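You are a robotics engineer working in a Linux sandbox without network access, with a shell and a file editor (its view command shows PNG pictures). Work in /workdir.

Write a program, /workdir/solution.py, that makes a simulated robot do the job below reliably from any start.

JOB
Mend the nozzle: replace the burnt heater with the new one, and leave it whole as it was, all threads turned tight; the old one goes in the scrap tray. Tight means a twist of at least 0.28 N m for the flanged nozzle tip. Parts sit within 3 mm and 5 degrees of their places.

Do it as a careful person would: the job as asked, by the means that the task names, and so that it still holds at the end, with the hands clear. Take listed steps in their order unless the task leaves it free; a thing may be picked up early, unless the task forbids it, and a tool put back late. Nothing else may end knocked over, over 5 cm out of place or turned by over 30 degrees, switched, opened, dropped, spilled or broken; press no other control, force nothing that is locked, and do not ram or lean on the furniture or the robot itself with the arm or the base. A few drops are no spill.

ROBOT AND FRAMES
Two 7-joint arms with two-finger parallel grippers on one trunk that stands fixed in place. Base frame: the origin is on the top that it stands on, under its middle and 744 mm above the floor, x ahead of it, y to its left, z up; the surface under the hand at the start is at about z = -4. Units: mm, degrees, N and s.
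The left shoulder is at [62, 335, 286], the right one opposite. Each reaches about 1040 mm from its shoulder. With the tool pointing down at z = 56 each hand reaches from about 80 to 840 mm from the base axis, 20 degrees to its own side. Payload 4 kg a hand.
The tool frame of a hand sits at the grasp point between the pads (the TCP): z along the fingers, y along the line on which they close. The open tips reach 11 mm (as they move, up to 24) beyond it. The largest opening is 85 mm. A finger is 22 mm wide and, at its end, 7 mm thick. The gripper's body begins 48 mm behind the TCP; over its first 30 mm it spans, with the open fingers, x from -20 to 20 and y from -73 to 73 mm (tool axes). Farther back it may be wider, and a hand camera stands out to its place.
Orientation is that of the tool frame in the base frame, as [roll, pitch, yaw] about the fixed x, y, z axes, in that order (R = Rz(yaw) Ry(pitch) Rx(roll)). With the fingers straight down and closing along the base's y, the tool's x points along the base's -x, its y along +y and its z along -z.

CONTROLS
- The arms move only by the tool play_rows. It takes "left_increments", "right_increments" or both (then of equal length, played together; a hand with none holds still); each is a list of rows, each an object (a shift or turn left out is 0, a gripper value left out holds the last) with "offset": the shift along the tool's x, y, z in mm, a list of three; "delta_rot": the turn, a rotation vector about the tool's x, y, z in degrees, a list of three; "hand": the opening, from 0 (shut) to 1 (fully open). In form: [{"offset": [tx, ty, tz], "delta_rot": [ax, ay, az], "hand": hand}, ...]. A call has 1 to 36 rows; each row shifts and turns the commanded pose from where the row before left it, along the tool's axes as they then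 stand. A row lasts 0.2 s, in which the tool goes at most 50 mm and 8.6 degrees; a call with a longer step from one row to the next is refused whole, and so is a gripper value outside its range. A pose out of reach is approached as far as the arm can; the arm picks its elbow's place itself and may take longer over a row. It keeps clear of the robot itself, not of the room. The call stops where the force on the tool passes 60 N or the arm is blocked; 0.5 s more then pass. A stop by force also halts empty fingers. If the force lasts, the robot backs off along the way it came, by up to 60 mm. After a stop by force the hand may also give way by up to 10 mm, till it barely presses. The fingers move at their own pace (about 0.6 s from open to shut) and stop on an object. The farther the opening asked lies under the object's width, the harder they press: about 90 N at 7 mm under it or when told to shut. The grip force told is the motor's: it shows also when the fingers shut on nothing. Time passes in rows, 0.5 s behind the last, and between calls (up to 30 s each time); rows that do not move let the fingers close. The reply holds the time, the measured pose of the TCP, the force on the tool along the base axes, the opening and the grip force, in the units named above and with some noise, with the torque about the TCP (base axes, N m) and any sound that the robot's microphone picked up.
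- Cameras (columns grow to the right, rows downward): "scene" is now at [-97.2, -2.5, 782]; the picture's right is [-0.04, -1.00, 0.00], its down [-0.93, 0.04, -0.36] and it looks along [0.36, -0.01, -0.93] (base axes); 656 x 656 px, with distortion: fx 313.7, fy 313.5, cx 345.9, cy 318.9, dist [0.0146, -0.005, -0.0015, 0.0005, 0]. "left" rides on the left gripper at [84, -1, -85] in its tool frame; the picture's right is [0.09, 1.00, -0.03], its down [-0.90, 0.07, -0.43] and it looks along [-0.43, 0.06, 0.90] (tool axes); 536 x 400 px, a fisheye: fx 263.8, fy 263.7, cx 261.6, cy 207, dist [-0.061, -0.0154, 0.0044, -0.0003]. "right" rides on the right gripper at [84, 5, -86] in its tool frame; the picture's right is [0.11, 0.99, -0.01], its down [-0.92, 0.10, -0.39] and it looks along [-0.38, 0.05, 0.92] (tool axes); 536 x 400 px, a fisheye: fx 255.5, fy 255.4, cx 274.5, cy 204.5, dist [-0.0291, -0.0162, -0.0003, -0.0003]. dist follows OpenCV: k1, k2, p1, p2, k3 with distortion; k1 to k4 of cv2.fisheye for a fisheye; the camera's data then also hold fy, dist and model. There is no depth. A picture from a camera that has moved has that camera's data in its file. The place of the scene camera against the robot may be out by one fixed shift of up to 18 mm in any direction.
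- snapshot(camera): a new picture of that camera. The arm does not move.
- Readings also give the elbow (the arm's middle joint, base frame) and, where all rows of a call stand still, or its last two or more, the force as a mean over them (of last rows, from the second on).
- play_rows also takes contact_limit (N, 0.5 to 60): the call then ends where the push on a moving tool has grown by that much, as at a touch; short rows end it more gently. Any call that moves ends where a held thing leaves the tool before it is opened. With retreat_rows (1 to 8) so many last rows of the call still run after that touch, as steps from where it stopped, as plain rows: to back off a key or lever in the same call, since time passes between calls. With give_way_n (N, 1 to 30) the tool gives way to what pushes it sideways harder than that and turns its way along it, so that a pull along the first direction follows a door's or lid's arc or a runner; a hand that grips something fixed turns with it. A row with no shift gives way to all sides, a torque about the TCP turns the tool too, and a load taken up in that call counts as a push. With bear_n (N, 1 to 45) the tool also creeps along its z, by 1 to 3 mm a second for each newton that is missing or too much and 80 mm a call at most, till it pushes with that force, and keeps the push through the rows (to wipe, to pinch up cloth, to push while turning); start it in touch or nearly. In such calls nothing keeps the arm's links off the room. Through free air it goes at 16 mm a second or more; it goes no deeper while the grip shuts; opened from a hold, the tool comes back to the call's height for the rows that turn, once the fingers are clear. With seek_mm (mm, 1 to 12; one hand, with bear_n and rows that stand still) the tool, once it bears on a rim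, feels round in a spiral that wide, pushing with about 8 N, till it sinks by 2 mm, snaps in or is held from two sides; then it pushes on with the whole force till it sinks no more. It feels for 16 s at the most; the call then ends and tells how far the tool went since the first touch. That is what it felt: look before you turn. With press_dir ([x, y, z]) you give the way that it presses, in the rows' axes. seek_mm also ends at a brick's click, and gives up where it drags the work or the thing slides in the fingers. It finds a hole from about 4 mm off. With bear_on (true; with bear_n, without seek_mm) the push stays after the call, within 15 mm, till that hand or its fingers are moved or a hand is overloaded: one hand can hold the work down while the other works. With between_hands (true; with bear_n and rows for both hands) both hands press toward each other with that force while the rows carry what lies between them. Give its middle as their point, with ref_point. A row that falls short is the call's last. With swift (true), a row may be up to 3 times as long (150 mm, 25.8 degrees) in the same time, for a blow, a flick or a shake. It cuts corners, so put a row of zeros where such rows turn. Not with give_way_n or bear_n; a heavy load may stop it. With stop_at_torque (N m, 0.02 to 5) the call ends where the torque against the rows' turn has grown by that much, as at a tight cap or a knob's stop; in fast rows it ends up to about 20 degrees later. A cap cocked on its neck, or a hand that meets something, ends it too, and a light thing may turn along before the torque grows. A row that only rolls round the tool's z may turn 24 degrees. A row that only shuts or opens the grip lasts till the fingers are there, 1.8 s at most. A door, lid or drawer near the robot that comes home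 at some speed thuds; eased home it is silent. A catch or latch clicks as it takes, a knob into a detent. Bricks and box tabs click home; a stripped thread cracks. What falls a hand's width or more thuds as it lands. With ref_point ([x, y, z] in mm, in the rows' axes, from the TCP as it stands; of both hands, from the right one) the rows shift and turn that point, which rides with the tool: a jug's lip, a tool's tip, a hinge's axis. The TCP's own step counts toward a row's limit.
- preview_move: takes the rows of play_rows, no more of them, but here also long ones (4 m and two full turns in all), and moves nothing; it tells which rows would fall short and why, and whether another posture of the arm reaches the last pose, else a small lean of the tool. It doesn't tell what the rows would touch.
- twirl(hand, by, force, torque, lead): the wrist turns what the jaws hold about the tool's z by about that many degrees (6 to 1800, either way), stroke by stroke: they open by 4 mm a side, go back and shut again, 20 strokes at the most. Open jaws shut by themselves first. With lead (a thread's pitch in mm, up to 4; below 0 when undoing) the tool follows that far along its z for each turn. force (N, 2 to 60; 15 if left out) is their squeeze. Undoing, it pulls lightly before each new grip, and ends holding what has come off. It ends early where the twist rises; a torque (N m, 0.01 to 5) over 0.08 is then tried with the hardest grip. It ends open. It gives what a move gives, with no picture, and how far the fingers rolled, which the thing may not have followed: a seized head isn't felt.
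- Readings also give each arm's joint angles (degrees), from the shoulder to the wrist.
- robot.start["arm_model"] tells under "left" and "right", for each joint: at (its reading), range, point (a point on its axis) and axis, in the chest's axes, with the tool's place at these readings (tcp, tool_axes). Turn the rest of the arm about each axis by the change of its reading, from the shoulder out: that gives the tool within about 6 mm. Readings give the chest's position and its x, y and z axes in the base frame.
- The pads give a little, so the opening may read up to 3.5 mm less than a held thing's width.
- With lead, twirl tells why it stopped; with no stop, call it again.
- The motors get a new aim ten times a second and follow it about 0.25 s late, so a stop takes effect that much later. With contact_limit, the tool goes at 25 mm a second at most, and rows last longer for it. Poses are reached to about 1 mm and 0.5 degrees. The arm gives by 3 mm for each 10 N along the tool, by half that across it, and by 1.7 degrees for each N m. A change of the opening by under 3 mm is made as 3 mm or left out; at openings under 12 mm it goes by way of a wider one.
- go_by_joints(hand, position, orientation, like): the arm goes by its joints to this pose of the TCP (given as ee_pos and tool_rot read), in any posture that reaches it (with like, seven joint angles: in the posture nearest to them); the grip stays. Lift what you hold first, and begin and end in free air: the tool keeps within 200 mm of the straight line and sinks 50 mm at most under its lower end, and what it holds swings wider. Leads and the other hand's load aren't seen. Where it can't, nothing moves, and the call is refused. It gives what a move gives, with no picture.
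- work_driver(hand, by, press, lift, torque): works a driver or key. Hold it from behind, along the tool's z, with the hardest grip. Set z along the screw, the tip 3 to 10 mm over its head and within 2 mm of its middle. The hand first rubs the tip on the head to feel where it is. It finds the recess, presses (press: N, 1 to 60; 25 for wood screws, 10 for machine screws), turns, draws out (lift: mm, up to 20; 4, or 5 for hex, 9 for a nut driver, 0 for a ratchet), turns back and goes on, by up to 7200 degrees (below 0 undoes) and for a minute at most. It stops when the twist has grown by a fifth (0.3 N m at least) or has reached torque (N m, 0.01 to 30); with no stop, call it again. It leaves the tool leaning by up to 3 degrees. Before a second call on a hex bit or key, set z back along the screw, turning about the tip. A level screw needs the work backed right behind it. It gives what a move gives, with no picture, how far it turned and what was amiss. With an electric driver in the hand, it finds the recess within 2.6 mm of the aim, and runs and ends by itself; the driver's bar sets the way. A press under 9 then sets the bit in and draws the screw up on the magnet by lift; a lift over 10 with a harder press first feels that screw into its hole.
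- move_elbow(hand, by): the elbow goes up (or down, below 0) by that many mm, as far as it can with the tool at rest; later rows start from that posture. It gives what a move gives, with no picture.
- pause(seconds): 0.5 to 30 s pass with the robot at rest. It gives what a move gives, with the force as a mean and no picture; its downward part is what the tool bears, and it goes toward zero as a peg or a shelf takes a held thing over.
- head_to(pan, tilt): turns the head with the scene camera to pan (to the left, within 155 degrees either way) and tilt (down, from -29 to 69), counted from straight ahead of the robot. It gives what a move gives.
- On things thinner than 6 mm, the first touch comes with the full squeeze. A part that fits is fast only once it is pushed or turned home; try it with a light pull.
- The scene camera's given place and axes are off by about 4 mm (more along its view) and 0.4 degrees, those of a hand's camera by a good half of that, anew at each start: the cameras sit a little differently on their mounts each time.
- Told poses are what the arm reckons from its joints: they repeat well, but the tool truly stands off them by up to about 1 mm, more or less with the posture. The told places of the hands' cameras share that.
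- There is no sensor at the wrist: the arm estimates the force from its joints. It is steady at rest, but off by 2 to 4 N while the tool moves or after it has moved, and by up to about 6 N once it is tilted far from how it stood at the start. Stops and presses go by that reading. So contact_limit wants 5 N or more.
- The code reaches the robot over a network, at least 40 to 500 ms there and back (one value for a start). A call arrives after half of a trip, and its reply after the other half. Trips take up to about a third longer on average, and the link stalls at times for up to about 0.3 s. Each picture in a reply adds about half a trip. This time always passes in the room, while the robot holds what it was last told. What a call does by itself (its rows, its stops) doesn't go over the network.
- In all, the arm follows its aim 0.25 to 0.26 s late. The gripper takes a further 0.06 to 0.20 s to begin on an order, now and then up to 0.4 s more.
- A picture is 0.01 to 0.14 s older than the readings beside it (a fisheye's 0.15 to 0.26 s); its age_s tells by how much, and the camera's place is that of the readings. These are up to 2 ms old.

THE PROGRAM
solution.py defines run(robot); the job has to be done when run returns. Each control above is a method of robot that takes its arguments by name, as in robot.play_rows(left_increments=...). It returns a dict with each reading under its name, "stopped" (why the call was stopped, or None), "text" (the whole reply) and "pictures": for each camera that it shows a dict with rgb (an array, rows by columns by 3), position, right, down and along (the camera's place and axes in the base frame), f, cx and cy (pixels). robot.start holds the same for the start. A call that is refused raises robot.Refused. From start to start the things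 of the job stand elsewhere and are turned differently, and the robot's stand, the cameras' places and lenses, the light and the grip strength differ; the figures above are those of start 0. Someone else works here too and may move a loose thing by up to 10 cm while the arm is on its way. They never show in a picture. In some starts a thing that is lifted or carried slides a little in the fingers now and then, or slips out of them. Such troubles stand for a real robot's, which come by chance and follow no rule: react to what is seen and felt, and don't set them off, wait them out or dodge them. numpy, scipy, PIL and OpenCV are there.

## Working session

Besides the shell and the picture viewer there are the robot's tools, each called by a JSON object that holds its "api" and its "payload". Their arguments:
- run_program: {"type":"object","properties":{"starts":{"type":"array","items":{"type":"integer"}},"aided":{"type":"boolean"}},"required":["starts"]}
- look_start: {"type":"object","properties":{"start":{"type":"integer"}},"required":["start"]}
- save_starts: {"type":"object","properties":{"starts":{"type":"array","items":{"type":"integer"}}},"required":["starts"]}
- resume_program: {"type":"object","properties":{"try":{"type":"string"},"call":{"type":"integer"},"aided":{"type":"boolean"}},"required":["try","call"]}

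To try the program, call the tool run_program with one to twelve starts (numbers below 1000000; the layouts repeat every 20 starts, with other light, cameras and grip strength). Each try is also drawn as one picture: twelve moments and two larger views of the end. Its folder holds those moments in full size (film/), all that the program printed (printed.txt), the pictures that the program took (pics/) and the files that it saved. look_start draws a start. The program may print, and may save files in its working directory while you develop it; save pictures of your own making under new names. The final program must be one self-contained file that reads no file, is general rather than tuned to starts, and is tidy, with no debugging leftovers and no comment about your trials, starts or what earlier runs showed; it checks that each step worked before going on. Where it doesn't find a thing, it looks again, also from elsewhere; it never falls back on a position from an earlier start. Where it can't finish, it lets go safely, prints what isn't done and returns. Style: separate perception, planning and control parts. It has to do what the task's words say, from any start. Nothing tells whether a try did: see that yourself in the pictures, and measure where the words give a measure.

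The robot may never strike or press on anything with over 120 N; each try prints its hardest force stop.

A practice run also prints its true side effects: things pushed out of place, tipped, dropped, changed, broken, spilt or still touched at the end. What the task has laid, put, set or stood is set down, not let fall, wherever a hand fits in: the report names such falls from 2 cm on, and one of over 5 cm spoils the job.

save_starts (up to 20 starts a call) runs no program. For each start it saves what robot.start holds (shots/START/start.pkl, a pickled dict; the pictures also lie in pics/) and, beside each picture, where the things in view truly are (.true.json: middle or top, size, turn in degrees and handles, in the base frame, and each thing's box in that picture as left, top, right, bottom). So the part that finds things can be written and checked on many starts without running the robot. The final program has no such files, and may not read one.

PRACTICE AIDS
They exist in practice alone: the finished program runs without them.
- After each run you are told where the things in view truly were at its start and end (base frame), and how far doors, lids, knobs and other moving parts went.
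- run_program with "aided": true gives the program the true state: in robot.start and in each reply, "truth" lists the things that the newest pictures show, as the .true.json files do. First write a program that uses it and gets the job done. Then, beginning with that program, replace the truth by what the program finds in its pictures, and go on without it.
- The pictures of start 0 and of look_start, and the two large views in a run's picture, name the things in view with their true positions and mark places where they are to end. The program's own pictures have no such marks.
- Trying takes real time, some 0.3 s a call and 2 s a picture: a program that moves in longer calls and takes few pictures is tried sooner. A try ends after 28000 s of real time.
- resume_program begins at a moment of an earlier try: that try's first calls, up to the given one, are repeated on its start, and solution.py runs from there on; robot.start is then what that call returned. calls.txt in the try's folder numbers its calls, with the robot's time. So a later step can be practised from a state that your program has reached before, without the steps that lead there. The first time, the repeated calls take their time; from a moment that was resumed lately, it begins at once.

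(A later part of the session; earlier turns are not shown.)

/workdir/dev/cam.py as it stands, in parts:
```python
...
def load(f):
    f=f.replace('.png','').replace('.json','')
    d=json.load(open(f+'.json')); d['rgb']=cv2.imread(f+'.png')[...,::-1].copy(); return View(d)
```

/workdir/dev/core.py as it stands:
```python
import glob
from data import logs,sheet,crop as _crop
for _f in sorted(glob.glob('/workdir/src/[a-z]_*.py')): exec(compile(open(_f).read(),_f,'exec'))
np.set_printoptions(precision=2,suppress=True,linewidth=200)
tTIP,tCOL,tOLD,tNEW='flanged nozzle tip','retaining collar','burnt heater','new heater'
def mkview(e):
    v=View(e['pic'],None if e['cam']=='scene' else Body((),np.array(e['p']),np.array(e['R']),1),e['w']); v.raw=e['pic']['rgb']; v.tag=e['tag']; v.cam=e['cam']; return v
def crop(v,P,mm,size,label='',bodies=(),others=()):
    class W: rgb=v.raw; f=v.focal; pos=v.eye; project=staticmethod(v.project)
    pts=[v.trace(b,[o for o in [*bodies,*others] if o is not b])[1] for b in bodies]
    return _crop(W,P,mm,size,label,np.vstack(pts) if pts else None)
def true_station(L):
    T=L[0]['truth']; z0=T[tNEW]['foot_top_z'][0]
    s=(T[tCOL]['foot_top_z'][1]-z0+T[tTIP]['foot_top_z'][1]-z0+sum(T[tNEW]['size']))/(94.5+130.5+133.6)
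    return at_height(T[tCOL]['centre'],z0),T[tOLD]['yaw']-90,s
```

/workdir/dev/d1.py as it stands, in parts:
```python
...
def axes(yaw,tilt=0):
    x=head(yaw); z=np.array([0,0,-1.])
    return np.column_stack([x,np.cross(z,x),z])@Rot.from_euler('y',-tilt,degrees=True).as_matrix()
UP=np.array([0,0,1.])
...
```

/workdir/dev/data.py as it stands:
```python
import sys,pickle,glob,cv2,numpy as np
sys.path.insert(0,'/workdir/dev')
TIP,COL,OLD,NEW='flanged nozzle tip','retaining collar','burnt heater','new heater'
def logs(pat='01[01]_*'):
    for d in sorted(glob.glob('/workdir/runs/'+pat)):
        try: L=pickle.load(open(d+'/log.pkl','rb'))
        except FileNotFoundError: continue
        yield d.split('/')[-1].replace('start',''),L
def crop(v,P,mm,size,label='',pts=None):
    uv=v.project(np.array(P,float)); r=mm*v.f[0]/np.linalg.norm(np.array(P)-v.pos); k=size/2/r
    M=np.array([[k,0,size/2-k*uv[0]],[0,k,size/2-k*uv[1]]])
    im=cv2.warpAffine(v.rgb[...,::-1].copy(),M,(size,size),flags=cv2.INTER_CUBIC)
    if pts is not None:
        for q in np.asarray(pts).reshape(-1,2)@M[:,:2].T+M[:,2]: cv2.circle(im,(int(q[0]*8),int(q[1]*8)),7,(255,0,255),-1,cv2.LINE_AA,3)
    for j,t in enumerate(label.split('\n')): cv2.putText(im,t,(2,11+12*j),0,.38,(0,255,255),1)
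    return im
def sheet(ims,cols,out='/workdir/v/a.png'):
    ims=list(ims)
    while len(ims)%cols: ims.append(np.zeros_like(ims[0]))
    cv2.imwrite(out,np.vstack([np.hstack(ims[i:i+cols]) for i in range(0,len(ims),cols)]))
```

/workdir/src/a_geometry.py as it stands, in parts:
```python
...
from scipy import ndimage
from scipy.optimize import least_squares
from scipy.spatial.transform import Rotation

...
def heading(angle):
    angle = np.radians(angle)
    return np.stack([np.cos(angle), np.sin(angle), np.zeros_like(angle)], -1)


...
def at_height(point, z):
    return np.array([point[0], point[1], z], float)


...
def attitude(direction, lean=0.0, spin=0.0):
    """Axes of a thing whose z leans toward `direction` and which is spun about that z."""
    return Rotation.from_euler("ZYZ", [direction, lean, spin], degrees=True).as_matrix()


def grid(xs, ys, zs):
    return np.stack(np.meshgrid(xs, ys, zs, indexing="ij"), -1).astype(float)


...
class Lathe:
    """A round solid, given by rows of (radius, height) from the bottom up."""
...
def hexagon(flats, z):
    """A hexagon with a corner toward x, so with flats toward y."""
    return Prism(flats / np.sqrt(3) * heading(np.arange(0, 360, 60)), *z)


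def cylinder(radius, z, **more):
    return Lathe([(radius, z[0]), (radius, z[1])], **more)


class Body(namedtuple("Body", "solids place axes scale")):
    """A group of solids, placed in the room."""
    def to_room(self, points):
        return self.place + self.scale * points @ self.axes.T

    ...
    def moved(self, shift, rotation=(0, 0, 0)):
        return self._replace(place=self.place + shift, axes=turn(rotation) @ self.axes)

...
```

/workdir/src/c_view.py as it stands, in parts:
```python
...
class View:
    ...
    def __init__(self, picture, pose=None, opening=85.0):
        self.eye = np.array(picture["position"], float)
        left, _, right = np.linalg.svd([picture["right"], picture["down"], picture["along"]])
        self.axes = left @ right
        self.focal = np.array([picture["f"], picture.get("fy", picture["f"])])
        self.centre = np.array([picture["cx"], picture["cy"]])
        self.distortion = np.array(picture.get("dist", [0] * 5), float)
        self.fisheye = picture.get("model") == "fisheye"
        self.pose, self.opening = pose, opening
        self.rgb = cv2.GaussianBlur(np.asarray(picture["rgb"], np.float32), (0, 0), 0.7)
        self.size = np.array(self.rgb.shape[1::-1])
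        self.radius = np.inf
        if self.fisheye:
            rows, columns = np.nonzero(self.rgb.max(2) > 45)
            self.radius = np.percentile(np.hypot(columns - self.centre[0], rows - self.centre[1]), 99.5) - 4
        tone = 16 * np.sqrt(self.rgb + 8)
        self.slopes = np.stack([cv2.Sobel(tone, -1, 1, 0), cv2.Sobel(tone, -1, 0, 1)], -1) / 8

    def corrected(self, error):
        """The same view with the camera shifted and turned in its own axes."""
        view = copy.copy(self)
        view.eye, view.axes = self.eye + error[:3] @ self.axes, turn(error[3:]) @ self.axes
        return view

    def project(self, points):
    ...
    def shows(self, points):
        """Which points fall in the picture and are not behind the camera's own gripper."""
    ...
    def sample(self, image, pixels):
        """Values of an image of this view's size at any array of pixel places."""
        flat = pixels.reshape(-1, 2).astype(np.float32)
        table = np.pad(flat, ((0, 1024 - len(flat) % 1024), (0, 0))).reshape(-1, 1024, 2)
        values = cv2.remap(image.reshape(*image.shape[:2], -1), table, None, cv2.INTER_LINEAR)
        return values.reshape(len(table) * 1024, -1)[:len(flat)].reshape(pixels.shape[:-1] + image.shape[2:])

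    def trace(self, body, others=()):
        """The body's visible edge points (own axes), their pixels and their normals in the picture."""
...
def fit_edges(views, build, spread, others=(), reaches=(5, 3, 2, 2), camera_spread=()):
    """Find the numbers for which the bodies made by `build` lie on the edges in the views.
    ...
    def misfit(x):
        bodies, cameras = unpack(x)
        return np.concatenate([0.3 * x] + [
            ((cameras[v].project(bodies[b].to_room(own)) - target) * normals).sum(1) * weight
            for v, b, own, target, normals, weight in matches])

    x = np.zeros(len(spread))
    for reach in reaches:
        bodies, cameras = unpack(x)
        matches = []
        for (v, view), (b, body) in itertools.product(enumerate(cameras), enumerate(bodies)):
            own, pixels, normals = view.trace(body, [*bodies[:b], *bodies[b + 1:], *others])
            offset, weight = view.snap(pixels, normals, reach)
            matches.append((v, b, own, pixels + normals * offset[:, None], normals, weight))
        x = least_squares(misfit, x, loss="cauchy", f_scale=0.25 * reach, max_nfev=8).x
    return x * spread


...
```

View /workdir/v/a.png

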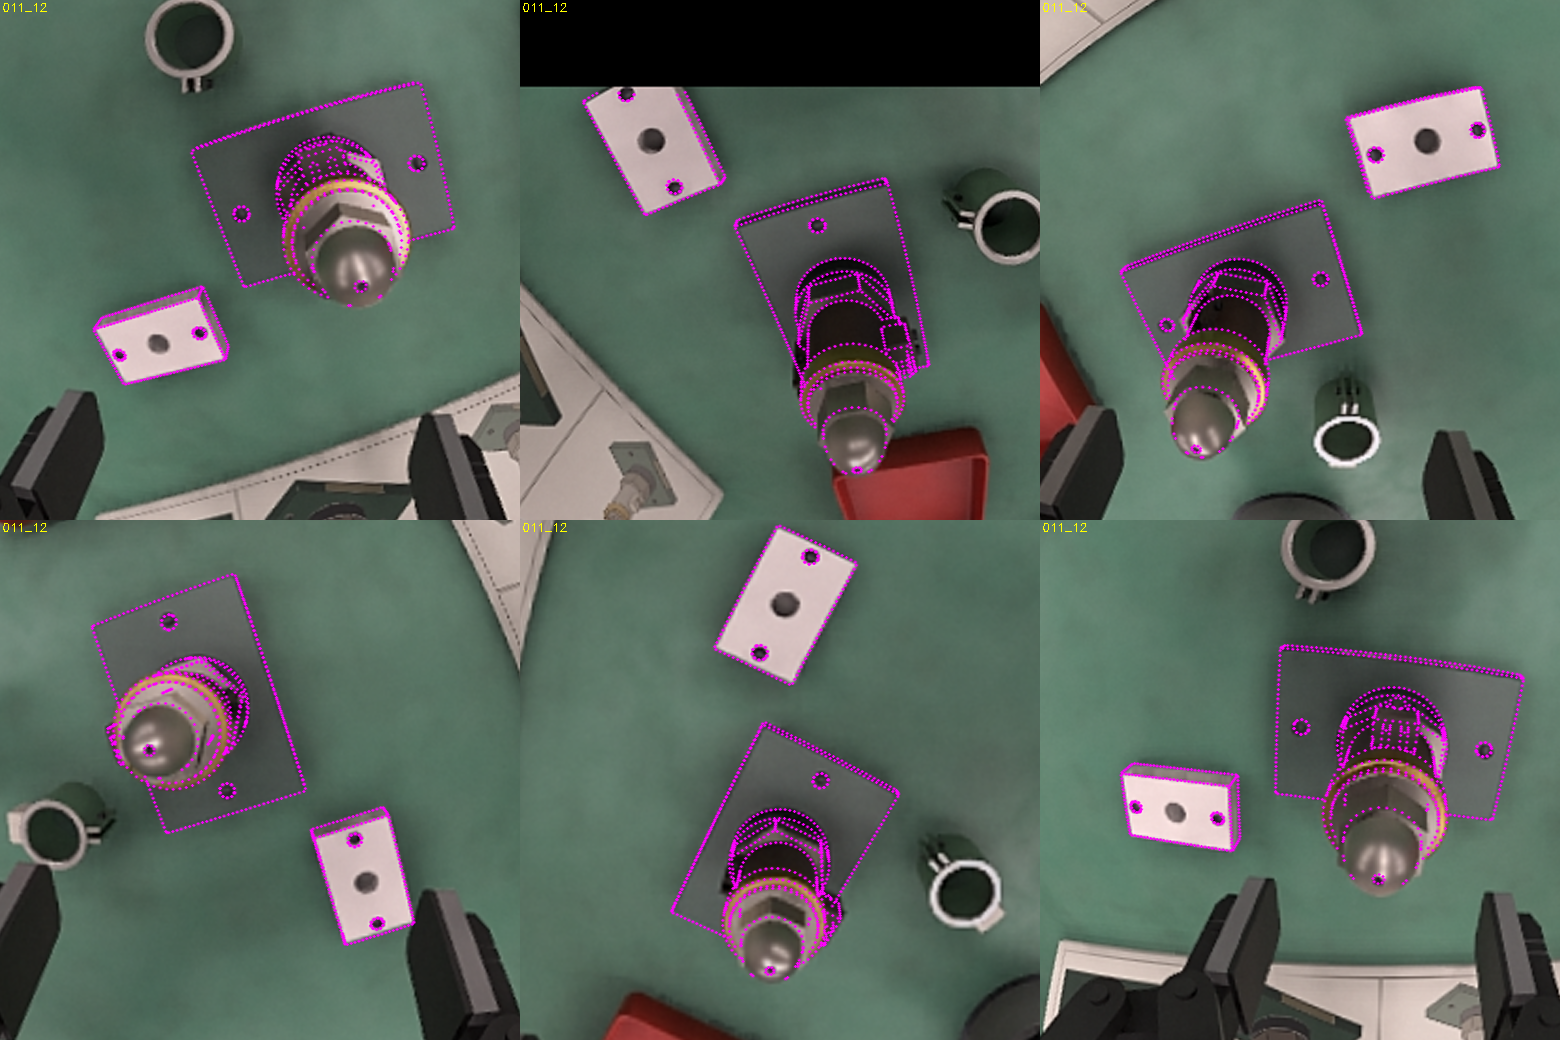

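```bash
cd /workdir && cat > dev/dims.py <<'E'
from core import *
import sys,time,pickle
D=dict(px=40,py=60,pz=8,sy=47,sr=4,br=26,bz=24,hf=44,hz=43.5,ar=14.3,ab=6.5,az=94.5,rx=22.5,ry=37.5,rz=16,qy=29,qr=4,rh=7.5,
 Hr=19.1,Hb=15.2,Bx=29,By=8,B0=-6,B1=12,Lx=27,L0=2,L1=4.5,Lz=17.5,Cr=21.6,Cb=15.5,Cz=5.9,Fr=18.6,Fz=-7.5,Xf=26.5,Xz=6,d0=12.6,d1=12.6,d2=11.6,d3=9.3,d4=6,d5=1.6,dz=26)
def shapes(D):
    g=type('G',(),D)
    H=(cylinder(g.Hr,(-19.6,19.6),bore=g.Hb),box((18,g.Bx),(-g.By,g.By),(g.B0,g.B1)),box((-g.Lx,-18),(g.L0,g.L1),(-g.Lz,g.Lz)),box((-g.Lx,-18),(-g.L1,-g.L0),(-g.Lz,g.Lz)))
    C=(cylinder(g.Cr,(-5.9,g.Cz),bore=g.Cb),)
    F=cylinder(g.Fr,(-10,g.Fz)); M=Lathe([(g.d0,g.Xz),(g.d1,12),(g.d2,16.5),(g.d3,21),(g.d4,24),(g.d5,g.dz)])
    B=(box((-g.px,g.px),(-g.py,g.py),(0,g.pz)),cylinder(g.sr,(g.pz,g.pz+.5),at=(0,g.sy)),cylinder(g.sr,(g.pz,g.pz+.5),at=(0,-g.sy)),cylinder(g.br,(g.pz,g.bz)),hexagon(g.hf,(g.bz,g.hz)),cylinder(g.ar,(g.hz,g.az),bore=g.ab))
    R=(box((-g.rx,g.rx),(-g.ry,g.ry),(0,g.rz)),cylinder(g.qr,(g.rz,g.rz+.5),at=(0,g.qy)),cylinder(g.qr,(g.rz,g.rz+.5),at=(0,-g.qy)),cylinder(g.rh,(g.rz-2,g.rz)))
    return dict(H=H,C=C,T=(cylinder(6.5,(-20,-10)),F,hexagon(g.Xf,(g.Fz,g.Xz)),M),RT=(F,cylinder(15.3,(g.Fz,g.Xz),drawn=False),M),B=B,R=R)
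def score(V,B,i,js):
    tot=cnt=0
    for v in V:
        own,pix,nor=v.trace(B[i]._replace(solids=[B[i].solids[j] for j in js]),B)
        sl=v.sample(v.slopes,pix); a=np.sqrt((np.einsum('nck,nk->nc',sl,nor)**2).mean(-1)); tot+=(a**.7).sum(); cnt+=len(a)
    return tot/max(cnt,1)
runs=[]
for n,L in logs('011_*'):
    if len(L)<57: continue
    runs.append((n,[e for e in L if e['tag'] in('start','station','nozzle','tray','barrel','new_high','new_table','new_gripped','rest','collar_table','collar_on','old_on','tip_gripped')]))
for it in range(3):
    res={k:[] for k in D}
    for n,L in runs:
        S=shapes(D); c,f,s=true_station(L); E=lambda *t:[e for e in L if e['tag'] in t]
        V=[mkview(e) for e in E('station','nozzle')]; ty=L[0]['truth'][tTIP]['yaw']
        def build(x,S=S):
            b=Body(S['B'],c+x[:3],attitude(f+x[3]),s+x[4])
            on=lambda sh,z:b._replace(solids=sh,place=b.to_room(z*UP))
            return [b,on(S['H'],63.1),on(S['C'],88.6),on(S['T'],104.5)._replace(axes=attitude(ty+30)),Body(S['R'],b.place+b.axes@[-60+x[5],125+x[6],0],attitude(f+x[3]+x[7]),1)]
        x=fit_edges(V,build,[8,8,.02,5,.0002,8,8,3],reaches=(9,6,4,3,2,2),camera_spread=[2,2,3,.3,.3,.3])
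        if it==2: print(n,'%.3f'%s,x)
        cv=lambda es:[mkview(e).corrected(x[8:]) for e in es]
        def scan(V,mk,i,table):
            for keys,js in table:
                for k in keys.split():
                    vals=D[k]+np.arange(-3,3.1)*(.9,.5,.3)[it]*(.4 if k in('L0','L1','d5','dz') else 1)
                    res[k].append(vals[np.argmax([score(V,mk(shapes({**D,k:u})),i,js) for u in vals])])
        V=cv(E('station','nozzle'))
        scan(V+cv(E('tray','rest')),lambda S:build(x,S)[:3],0,[('px py pz',[0]),('sy sr',[1,2])])
        scan(V,lambda S:build(x,S)[4:],0,[('rx ry rz',[0]),('qy qr',[1,2]),('rh',[3])])
        scan(V+cv(E('tip_gripped')),lambda S:build(x,S)[3:4],0,[('Fr Fz',[1]),('Xf Xz',[2]),('d0 d1 d2 d3 d4 d5 dz',[3])])
        scan(cv(E('tray','barrel','new_high')),lambda S:build(x,S)[:1],0,[('br bz',[3]),('hf hz',[4]),('ar ab az',[5])])
        scan(cv(E('collar_on','rest')),lambda S:build(x,S)[:3],2,[('Cr Cb Cz',[0])])
        t=E('new_table')[-1]['truth'][tNEW]; V=cv(E('new_high')[-1:]+E('new_table')[-1:]+(E('station') if t['centre']==L[0]['truth'][tNEW]['centre'] else []))
        h=Body(S['H'],at_height(t['centre']-2.7*heading(t['yaw']-90),c[2]+19.6*s),attitude(t['yaw']-90),s)
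        y=fit_edges(V,lambda y:[h.moved([y[0],y[1],0],y[2]*UP)],[3,3,5],reaches=(3,2,2)); h=h.moved([y[0],y[1],0],y[2]*UP)
        scan(V,lambda S:[h._replace(solids=S['H'])],0,[('Hr Hb',[0]),('Bx By B0 B1',[1]),('Lx L0 L1 Lz',[2,3])])
    D={k:round(float(np.median(r)),1) for k,r in res.items()}
    print(' '.join('%s=%.1f(%.1f)'%(k,D[k],np.std(res[k])) for k in D),flush=True)
E
time python dev/dims.py
```

```text
px=39.1(0.7) py=59.1(0.8) pz=8.0(1.1) sy=48.8(0.8) sr=4.0(0.7) br=26.0(1.5) bz=24.9(2.4) hf=45.8(2.3) hz=43.5(2.3) ar=14.3(0.6) ab=6.5(0.0) az=93.6(2.0) rx=22.5(0.0) ry=36.6(0.0) rz=15.1(0.0) qy=29.9(0.4) qr=3.1(0.3) rh=6.6(0.0) Hr=16.4(0.0) Hb=15.2(0.4) Bx=29.9(0.6) By=8.9(0.0) B0=-6.9(2.3) B1=12.9(1.3) Lx=25.2(1.9) L0=1.6(0.1) L1=4.5(0.6) Lz=14.8(0.3) Cr=21.6(0.0) Cb=15.5(0.9) Cz=6.8(1.4) Fr=21.3(0.0) Fz=-6.6(0.8) Xf=25.6(0.3) Xz=7.8(0.7) d0=10.8(0.9) d1=11.7(1.4) d2=11.6(1.1) d3=12.0(0.7) d4=8.7(0.8) d5=1.2(0.3) dz=26.4(0.8)
px=39.1(0.5) py=57.6(0.9) pz=9.5(0.9) sy=48.3(0.4) sr=3.5(0.2) br=25.5(0.3) bz=26.4(0.8) hf=46.8(0.6) hz=45.0(0.7) ar=14.3(0.3) ab=6.5(0.4) az=95.1(0.7) rx=22.5(0.0) ry=36.6(0.0) rz=15.1(0.4) qy=29.4(0.0) qr=3.1(0.2) rh=6.6(0.2) Hr=14.9(0.6) Hb=14.7(0.2) Bx=29.9(0.6) By=8.9(0.2) B0=-5.9(1.1) B1=11.9(0.5) Lx=24.2(0.8) L0=1.8(0.1) L1=4.3(0.1) Lz=13.8(1.0) Cr=21.1(0.2) Cb=15.5(0.7) Cz=8.3(0.4) Fr=21.8(0.2) Fz=-8.1(0.0) Xf=26.1(0.6) Xz=8.3(0.8) d0=10.8(0.2) d1=11.2(0.2) d2=11.6(0.0) d3=12.0(0.7) d4=7.2(0.7) d5=0.6(0.2) dz=27.0(0.1)
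011_10 1.007 [-0.34 -0.26 -2.43 -0.14  0.   -0.68  1.29  0.07  0.01  1.65  7.13  0.06 -0.2   0.09]
011_12 1.046 [-0.15 -0.21 -2.73 -0.07  0.01 -0.31  1.5  -0.17  0.22 -2.19  1.08 -0.16 -0.22 -0.26]
011_15 1.093 [ 0.17 -1.52 -1.8   0.67  0.   -0.92  1.31  0.16  1.61 -0.65 -2.15 -0.13 -0.07 -0.2 ]
011_18 0.973 [-0.55 -0.53 -1.8   0.46  0.   -0.43  1.28 -0.07  0.85  2.2   2.28 -0.27 -0.3   0.29]
011_4 0.984 [-0.34 -0.44 -0.48  0.11 -0.01 -0.43  0.54  0.16 -1.36  2.79 -0.66 -0.31 -0.14  0.07]
011_7 0.998 [-0.27 -1.23 -0.01  0.13  0.   -0.29  1.16 -0.03 -0.2   1.74 -0.46 -0.37 -0.43 -0.11]
011_8 0.990 [ 0.59  0.48 -2.17  1.02  0.02  0.37  1.37 -0.32 -0.99  2.83  1.3  -0.33 -0.13  0.18]
px=38.5(0.6) py=57.6(0.4) pz=10.4(0.1) sy=47.7(0.2) sr=3.8(0.1) br=25.8(0.4) bz=25.8(0.6) hf=46.8(0.4) hz=45.0(0.4) ar=14.3(0.3) ab=6.2(0.1) az=94.8(0.3) rx=22.2(0.1) ry=36.3(0.1) rz=15.1(0.3) qy=29.4(0.1) qr=3.4(0.2) rh=6.6(0.1) Hr=15.5(0.5) Hb=13.8(0.1) Bx=29.9(0.4) By=8.9(0.2) B0=-5.0(0.9) B1=11.3(0.6) Lx=23.9(0.6) L0=1.7(0.2) L1=4.4(0.2) Lz=13.2(0.5) Cr=21.1(0.3) Cb=14.9(0.5) Cz=8.0(0.6) Fr=21.5(0.1) Fz=-8.7(0.2) Xf=26.1(0.4) Xz=8.9(0.3) d0=10.8(0.2) d1=11.5(0.2) d2=11.6(0.0) d3=12.0(0.1) d4=6.3(0.0) d5=1.0(0.3) dz=26.8(0.3)
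real	2m15.964s
user	2m40.357s
sys	0m0.340s
```

```bash
cd /workdir && python - <<'E'
s=open('src/c_view.py').read()
s=s.replace('''        tone = 16 * np.sqrt(self.rgb + 8)
        self.slopes = np.stack([cv2.Sobel(tone, -1, 1, 0), cv2.Sobel(tone, -1, 0, 1)], -1) / 8
''','''        light = np.sqrt(cv2.GaussianBlur(self.rgb.mean(2), (0, 0), 6) / 128 + 0.1)[..., None]
        self.slopes = np.stack([cv2.Sobel(self.rgb, -1, *way) / 8 / light for way in ((1, 0), (0, 1))], -1)
''')
s=s.replace('''        return np.concatenate([0.3 * x] + [
            ((cameras[v].project(bodies[b].to_room(own)) - target) * normals).sum(1) * weight
            for v, b, own, target, normals, weight in matches])
''','''        return np.concatenate([((cameras[v].project(bodies[b].to_room(own)) - target) * normals).sum(1)
                               for v, b, own, target, normals in matches])
''')
s=s.replace("        matches = []\n","        matches, weights = [], []\n")
s=s.replace('''normals, weight))
        x = least_squares(misfit, x, loss="cauchy", f_scale=0.25 * reach, max_nfev=8).x
''','''normals))
            weights.extend(weight)
        error = misfit(x)
        slope = np.array([(misfit(x + 0.01 * nudge) - error) / 0.01 for nudge in np.eye(len(x))])
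        step, tolerance = np.zeros(len(x)), reach
        for _ in range(6):
            weighted = slope * weights / (1 + ((error + step @ slope) / tolerance) ** 2)
            step = np.linalg.solve(weighted @ slope.T + 2 * np.eye(len(x)), -weighted @ error - 2 * x)
            tolerance = max(0.6 * tolerance, 0.3 * reach)
        x = x + step
''')
open('src/c_view.py','w').write(s)
s=open('src/a_geometry.py').read().replace("from scipy.optimize import least_squares\n",""); open('src/a_geometry.py','w').write(s)
s=open('dev/dims.py').read()
s=s.replace("px=40,py=60,pz=8,sy=47,sr=4,br=26,bz=24,hf=44","px=39,py=58.5,pz=10,sy=48,sr=3.8,br=26,bz=25.5,hf=47").replace("ry=37.5,rz=16,qy=29,qr=4,rh=7.5","ry=36.3,rz=15.5,qy=29.3,qr=3.4,rh=6.7").replace("Bx=29,By=8,B0=-6,B1=12,Lx=27,L0=2,L1=4.5,Lz=17.5","Bx=29.9,By=8.9,B0=-5.5,B1=12,Lx=26,L0=1.8,L1=4.3,Lz=17.5").replace("Xz=6,","Xz=8,").replace("d3=9.3,d4=6,d5=1.6","d3=9,d4=5.8,d5=1.4")
s=s.replace("res[k].append(vals[np.argmax([score(V,mk(shapes({**D,k:u})),i,js) for u in vals])])","sc=np.array([score(V,mk(shapes({**D,k:u})),i,js) for u in vals]); pk=[j for j in range(1,6) if sc[j]>=sc[j-1] and sc[j]>=sc[j+1]]; res[k].append(vals[min(pk,key=lambda j:abs(j-3))] if pk else np.nan)")
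s=s.replace("(.9,.5,.3)[it]","(.5,.4,.3)[it]").replace("float(np.median(r))","float(np.median([u for u in r if u==u]+[D[k]]))").replace("np.std(res[k])","np.nanstd(res[k])+np.isnan(res[k]).sum()*10")
open('dev/dims.py','w').write(s)
E
time python dev/dims.py 2>/dev/null | tail -9
```

```text
px=38.8(10.6) py=58.4(10.2) pz=9.9(20.5) sy=47.5(0.2) sr=3.8(0.0) br=26.0(0.2) bz=25.0(10.5) hf=47.0(0.4) hz=43.6(30.2) ar=14.6(0.2) ab=6.5(0.2) az=93.6(30.2) rx=22.0(0.0) ry=35.9(0.1) rz=15.0(0.2) qy=29.3(0.2) qr=3.4(0.2) rh=6.7(0.1) Hr=19.1(0.0) Hb=15.0(0.3) Bx=29.7(0.5) By=8.7(0.2) B0=-6.0(10.2) B1=11.6(50.0) Lx=26.0(30.7) L0=1.6(10.1) L1=4.3(10.1) Lz=17.0(60.0) Cr=21.6(0.2) Cb=15.5(0.4) Cz=5.9(10.6) Fr=18.6(0.3) Fz=-7.5(0.4) Xf=26.5(0.0) Xz=8.0(10.4) d0=11.3(0.1) d1=11.6(0.0) d2=11.1(0.4) d3=9.0(10.3) d4=5.8(0.2) d5=1.3(0.0) dz=26.0(40.2)
011_10 1.007 [-0.17 -0.26 -0.   -0.04 -0.   -0.1   0.35  0.09 -0.05  1.63  7.13  0.19 -0.21  0.18]
011_12 1.046 [-0.21 -0.36 -0.   -0.08 -0.    0.01  0.37 -0.04  0.2  -2.1   1.3  -0.03 -0.2  -0.2 ]
011_15 1.093 [ 0.07 -1.5  -0.    0.7  -0.   -0.51  0.49  0.12  1.77 -1.69 -1.45  0.14 -0.05 -0.2 ]
011_18 0.973 [-0.57 -0.54 -0.    0.34 -0.   -0.08  0.43 -0.06  1.01  1.56  2.82 -0.06 -0.24  0.21]
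011_4 0.984 [-0.75 -0.22 -0.    0.34 -0.   -0.32  0.57  0.02 -1.05  1.14 -0.19 -0.02 -0.11  0.19]
011_7 0.998 [-0.51 -1.18 -0.    0.15 -0.   -0.33  0.42  0.05  0.21  0.23  1.05 -0.13 -0.36 -0.01]
011_8 0.990 [ 0.38  0.42 -0.    0.85  0.    0.26 -0.14 -0.11 -0.53  1.27  2.72  0.04 -0.03  0.24]
px=38.8(20.4) py=58.4(10.1) pz=9.9(30.4) sy=47.2(0.1) sr=3.8(0.0) br=26.0(0.3) bz=25.0(20.3) hf=47.0(0.4) hz=43.6(30.1) ar=14.6(0.3) ab=6.5(0.3) az=93.3(10.1) rx=22.0(0.1) ry=35.9(0.1) rz=15.0(0.1) qy=29.0(0.1) qr=3.4(0.1) rh=6.7(0.1) Hr=19.1(0.1) Hb=15.0(0.2) Bx=29.7(0.4) By=8.7(0.2) B0=-6.2(20.5) B1=11.6(30.3) Lx=26.0(40.1) L0=1.6(10.1) L1=4.3(10.1) Lz=17.0(50.3) Cr=21.5(0.2) Cb=15.5(10.3) Cz=5.9(30.2) Fr=18.6(0.2) Fz=-7.5(10.3) Xf=26.8(0.1) Xz=8.0(20.0) d0=11.3(0.1) d1=11.4(0.2) d2=11.1(20.2) d3=9.0(0.4) d4=5.7(0.2) d5=1.3(0.0) dz=26.0(30.2)
real	1m59.455s
user	1m59.293s
sys	0m0.324s
```

```bash
cd /workdir && cat > src/b_shapes.py <<'E'

# Nominal shapes; their common scale is measured at the start. A loose part has its origin
# on its axis, near its middle. The heater's terminal block and the plate's front lie toward x.
HEATER = (cylinder(19.1, (-19.6, 19.6), bore=15.0),
          box((18, 29.7), (-8.7, 8.7), (-6.2, 11.6)),
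          box((-26.3, -18), (1.6, 4.3), (-17.2, 17.2)),
          box((-26.3, -18), (-4.3, -1.6), (-17.2, 17.2)))
COLLAR = (cylinder(21.6, (-5.9, 5.9), bore=15.5),)
FLANGE = cylinder(18.6, (-10, -7.5))
DOME = Lathe([(11.4, 8), (11.4, 13), (10.9, 17), (9, 21), (5.7, 24.2), (1.3, 26)])
TIP = (cylinder(6, (-20, -10)), FLANGE, hexagon(26.8, (-7.5, 8)), DOME)
ROUND_TIP = (FLANGE, cylinder(15.3, (-7.5, 8), drawn=False), DOME)
PLATE = box((-38.9, 38.9), (-58.5, 58.5), (0, 9.9))
BARREL = (PLATE,
          cylinder(3.8, (9.9, 10.4), at=(0, 47.2)),
          cylinder(3.8, (9.9, 10.4), at=(0, -47.2)),
          cylinder(26, (9.9, 25)),
          hexagon(47, (25, 43.5)),
          cylinder(14.5, (43.5, 93.6), bore=6.5))
REST = (box((-22, 22), (-36, 36), (0, 15)),
        cylinder(3.4, (15, 15.5), at=(0, 29)),
        cylinder(3.4, (15, 15.5), at=(0, -29)),
        cylinder(6.7, (13, 15)))
REST_OFFSET = np.array([-60.0, 125.0, 0.0])
E
cat > dev/t4.py <<'E'
from core import *
import collections
S=collections.defaultdict(list)
for n,L in logs():
    c,f,s=true_station(L); b=Body(BARREL,c,attitude(f),s); r=Body(REST,c+b.axes@REST_OFFSET,b.axes,1); T=L[0]['truth']
    for e in L:
        if e['tag'] not in('station','survey') or e['cam']=='scene': continue
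        v=mkview(e); Lg=np.log(cv2.GaussianBlur(v.rgb,(0,0),.8)+10)
        P=grid(np.arange(50,600,20),np.arange(-400,400,20),[0]).reshape(-1,3); P=P[v.shows(P)]; q=v.sample(Lg,v.project(P)); q=q[q[:,1]-q[:,0]>.08]; t=np.median(q,0)
        def add(k,P,red=np.median):
            P=P[v.shows(P)]
            if len(P):
                q=v.sample(Lg,v.project(P))-t; q=np.c_[q[:,0]-q[:,1],q[:,1]-q[:,2],q[:,0]]
                S[k].append(np.median(q,0) if red is np.median else red(q))
        q=q-t; q=np.c_[q[:,0]-q[:,1],q[:,1]-q[:,2],q[:,0]]
        S['table5'].append(np.percentile(q,5,axis=0)); S['table95'].append(np.percentile(q,95,axis=0)); S['t'].append([t[0]-t[1],t[1]-t[2],t[1]])
        add('rest',r.to_room(grid([-14,14],[-20,20],[15]).reshape(-1,3)))
        add('plate',b.to_room(grid([-28,28],[-48,48],[10]).reshape(-1,3)))
        ring=heading(np.arange(0,360,10))
        add('collar'+e['tag'],b.to_room(ring*21.3+92*UP),lambda q:q[np.argsort(q[:,1])[len(q)*3//4]])
        h=T[tNEW]; hp=at_height(h['centre']-2.7*heading(h['yaw']-90),c[2]+39.2*s)
        add('ring'+e['tag'],hp+ring*17*s,lambda q:q[np.argsort(q[:,2])[len(q)*2//3]])
        add('bore'+e['tag'],hp+ring*7*s)
        tr=T['scrap tray']; add('tray',at_height(tr.get('top',tr.get('centre')),c[2]+15)+ring*30)
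for k,q in S.items(): print('%14s'%k,*[nm+str(np.percentile(np.array(q)[:,i],[3,20,50,80,97])) for i,nm in enumerate((' red',' yel',' bri'))])
E
python dev/t4.py; python - <<'E'
import json,glob,numpy as np
for k in range(20):
    T={}
    for f in glob.glob('/workdir/shots/%d/pics/*.true.json'%k):
        d=json.load(open(f)); d=d if isinstance(d,list) else d.get('things',d.get('truth'))
        for t in d: T[t['name']]=t
    g=lambda n:[int(x) for x in T[n].get('centre',T[n].get('top'))[:2]]+[int(T[n]['yaw'])]
    print(k,'noz',g('burnt heater'),'new',g('new heater'),'tray',g('scrap tray'),'leaf',g('leaflet'))
E
```

```text
        table5  red[-0.07 -0.05 -0.04 -0.03 -0.02]  yel[-0.21 -0.08 -0.04 -0.02 -0.01]  bri[-0.53 -0.39 -0.3  -0.22 -0.17]
       table95  red[0.05 0.09 0.13 0.2  0.27]  yel[0.01 0.01 0.02 0.03 0.14]  bri[0.08 0.12 0.15 0.19 0.72]
             t  red[-0.39 -0.35 -0.27 -0.23 -0.15]  yel[0.02 0.06 0.14 0.2  0.32]  bri[4.8  4.88 5.   5.17 5.28]
          rest  red[0.21 0.25 0.3  0.36 0.44]  yel[-0.31 -0.16 -0.11 -0.03  0.02]  bri[0.5  0.58 0.69 0.83 0.9 ]
         plate  red[0.09 0.12 0.16 0.22 0.3 ]  yel[-0.25 -0.13 -0.09 -0.01  0.02]  bri[-0.25 -0.11 -0.01  0.1   0.19]
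  collarsurvey  red[0.29 0.37 0.42 0.47 0.52]  yel[0.03 0.14 0.25 0.41 0.49]  bri[-0.47 -0.15  0.15  0.38  0.65]
          tray  red[0.88 0.99 1.11 1.22 1.36]  yel[-0.33 -0.21 -0.11 -0.04  0.05]  bri[0.43 0.56 0.63 0.72 0.79]
    ringsurvey  red[0.11 0.17 0.21 0.27 0.34]  yel[-0.2  -0.12 -0.07 -0.03 -0.  ]  bri[-0.03  0.13  0.22  0.38  0.6 ]
    boresurvey  red[0.04 0.08 0.14 0.22 0.33]  yel[-0.12 -0.06 -0.01  0.05  0.09]  bri[-0.96 -0.78 -0.61 -0.43  0.17]
 collarstation  red[0.27 0.37 0.43 0.49 0.56]  yel[0.1  0.21 0.39 0.53 0.64]  bri[-0.29  0.05  0.41  0.58  0.81]
   ringstation  red[0.08 0.2  0.25 0.29 0.39]  yel[-0.25 -0.14 -0.09 -0.03 -0.  ]  bri[0.08 0.19 0.33 0.55 0.7 ]
   borestation  red[-0.04  0.01  0.07  0.18  0.26]  yel[-0.11 -0.03  0.01  0.09  0.15]  bri[-1.33 -0.98 -0.79 -0.7  -0.54]
0 noz [208, -49, -85] new [2, -138, -20] tray [199, 145, -87] leaf [518, -66, -74]
1 noz [433, 179, -165] new [385, 252, -53] tray [563, 293, -141] leaf [406, -115, -147]
2 noz [183, -20, -80] new [152, -161, -5] tray [176, 140, -79] leaf [452, -41, -83]
3 noz [230, -94, -82] new [216, -213, 168] tray [189, 70, -78] leaf [513, -38, -97]
4 noz [252, -41, -83] new [271, -176, 174] tray [287, 194, -95] leaf [534, 22, -95]
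5 noz [528, 3, 171] new [582, 79, -117] tray [729, 43, 162] leaf [447, -214, 172]
6 noz [244, -2, -100] new [179, -239, 178] tray [217, 259, -127] leaf [454, -108, -108]
7 noz [238, 26, -96] new [81, -154, -129] tray [256, 197, -94] leaf [480, -47, -104]
8 noz [231, -33, -80] new [74, -182, -29] tray [221, 235, -93] leaf [487, 72, -77]
9 noz [244, -55, -90] new [305, -355, 1] tray [239, 101, -86] leaf [509, -168, -77]
10 noz [451, -110, -4] new [520, -6, -76] tray [275, -213, -12] leaf [469, 224, 8]
11 noz [384, 52, 100] new [510, 252, 124] tray [483, -154, 118] leaf [196, -50, 102]
12 noz [222, -42, -90] new [127, -79, -108] tray [214, 171, -93] leaf [514, -85, -81]
13 noz [235, -138, -90] new [81, -134, 80] tray [199, 49, -75] leaf [485, -181, -95]
14 noz [222, -84, -97] new [72, -223, -23] tray [259, 180, -87] leaf [532, -132, -92]
15 noz [245, -39, -79] new [211, -289, -47] tray [253, 168, -87] leaf [467, 72, -80]
16 noz [243, 25, -88] new [137, -145, -72] tray [277, 184, -148] leaf [547, -59, -105]
17 noz [247, -38, -95] new [350, -46, 7] tray [174, 115, -80] leaf [560, -29, -86]
18 noz [208, -66, -91] new [355, -222, -56] tray [218, 140, -90] leaf [498, 52, -84]
19 noz [400, 157, -166] new [361, 282, -81] tray [583, 272, -176] leaf [580, -100, -173]
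```

```bash
cd /workdir && python - <<'E'
s=open('src/c_view.py').read()
s=s.replace('''
    def corrected(self, error):''','''        self.red, self.yellow, self.bright = self.colours_against_table()

    def colours_against_table(self):
        """How much redder, yellower and brighter than the green table each pixel is (log ratios)."""
        tone = np.log(cv2.GaussianBlur(self.rgb, (0, 0), 0.8) + 10)
        points = grid(np.arange(0, 650, 15), np.arange(-450, 451, 15), [0])
        samples = self.sample(tone, self.project(points[self.shows(points)]))
        green = samples[samples[:, 1] - samples[:, 0] > 0.09]
        tone -= np.median(green if len(green) else tone.reshape(-1, 3), axis=0)
        return tone[..., 0] - tone[..., 1], tone[..., 1] - tone[..., 2], tone[..., 0].copy()

    def corrected(self, error):''')
open('src/c_view.py','w').write(s)
E
cat > dev/t5.py <<'E'
from core import *
import sys
ims=[]
for n,L in logs():
    e=[e for e in L if e['tag']=='survey' and e['cam']=='left'][1]; v=mkview(e)
    m=(v.red<.09)&(v.red>-.25)&(v.yellow>-.15)&(v.yellow<.4)&(v.bright>-1.2)
    im=v.raw[...,::-1].copy(); im[m]=im[m]*[.5,.5,0]+[100,0,0]; cv2.putText(im,n,(5,15),0,.5,(0,255,255),1); ims.append(cv2.resize(im,None,fx=.75,fy=.75,interpolation=cv2.INTER_AREA))
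sheet(ims,4)
E
python dev/t5.py
```

```text
(no output)
```

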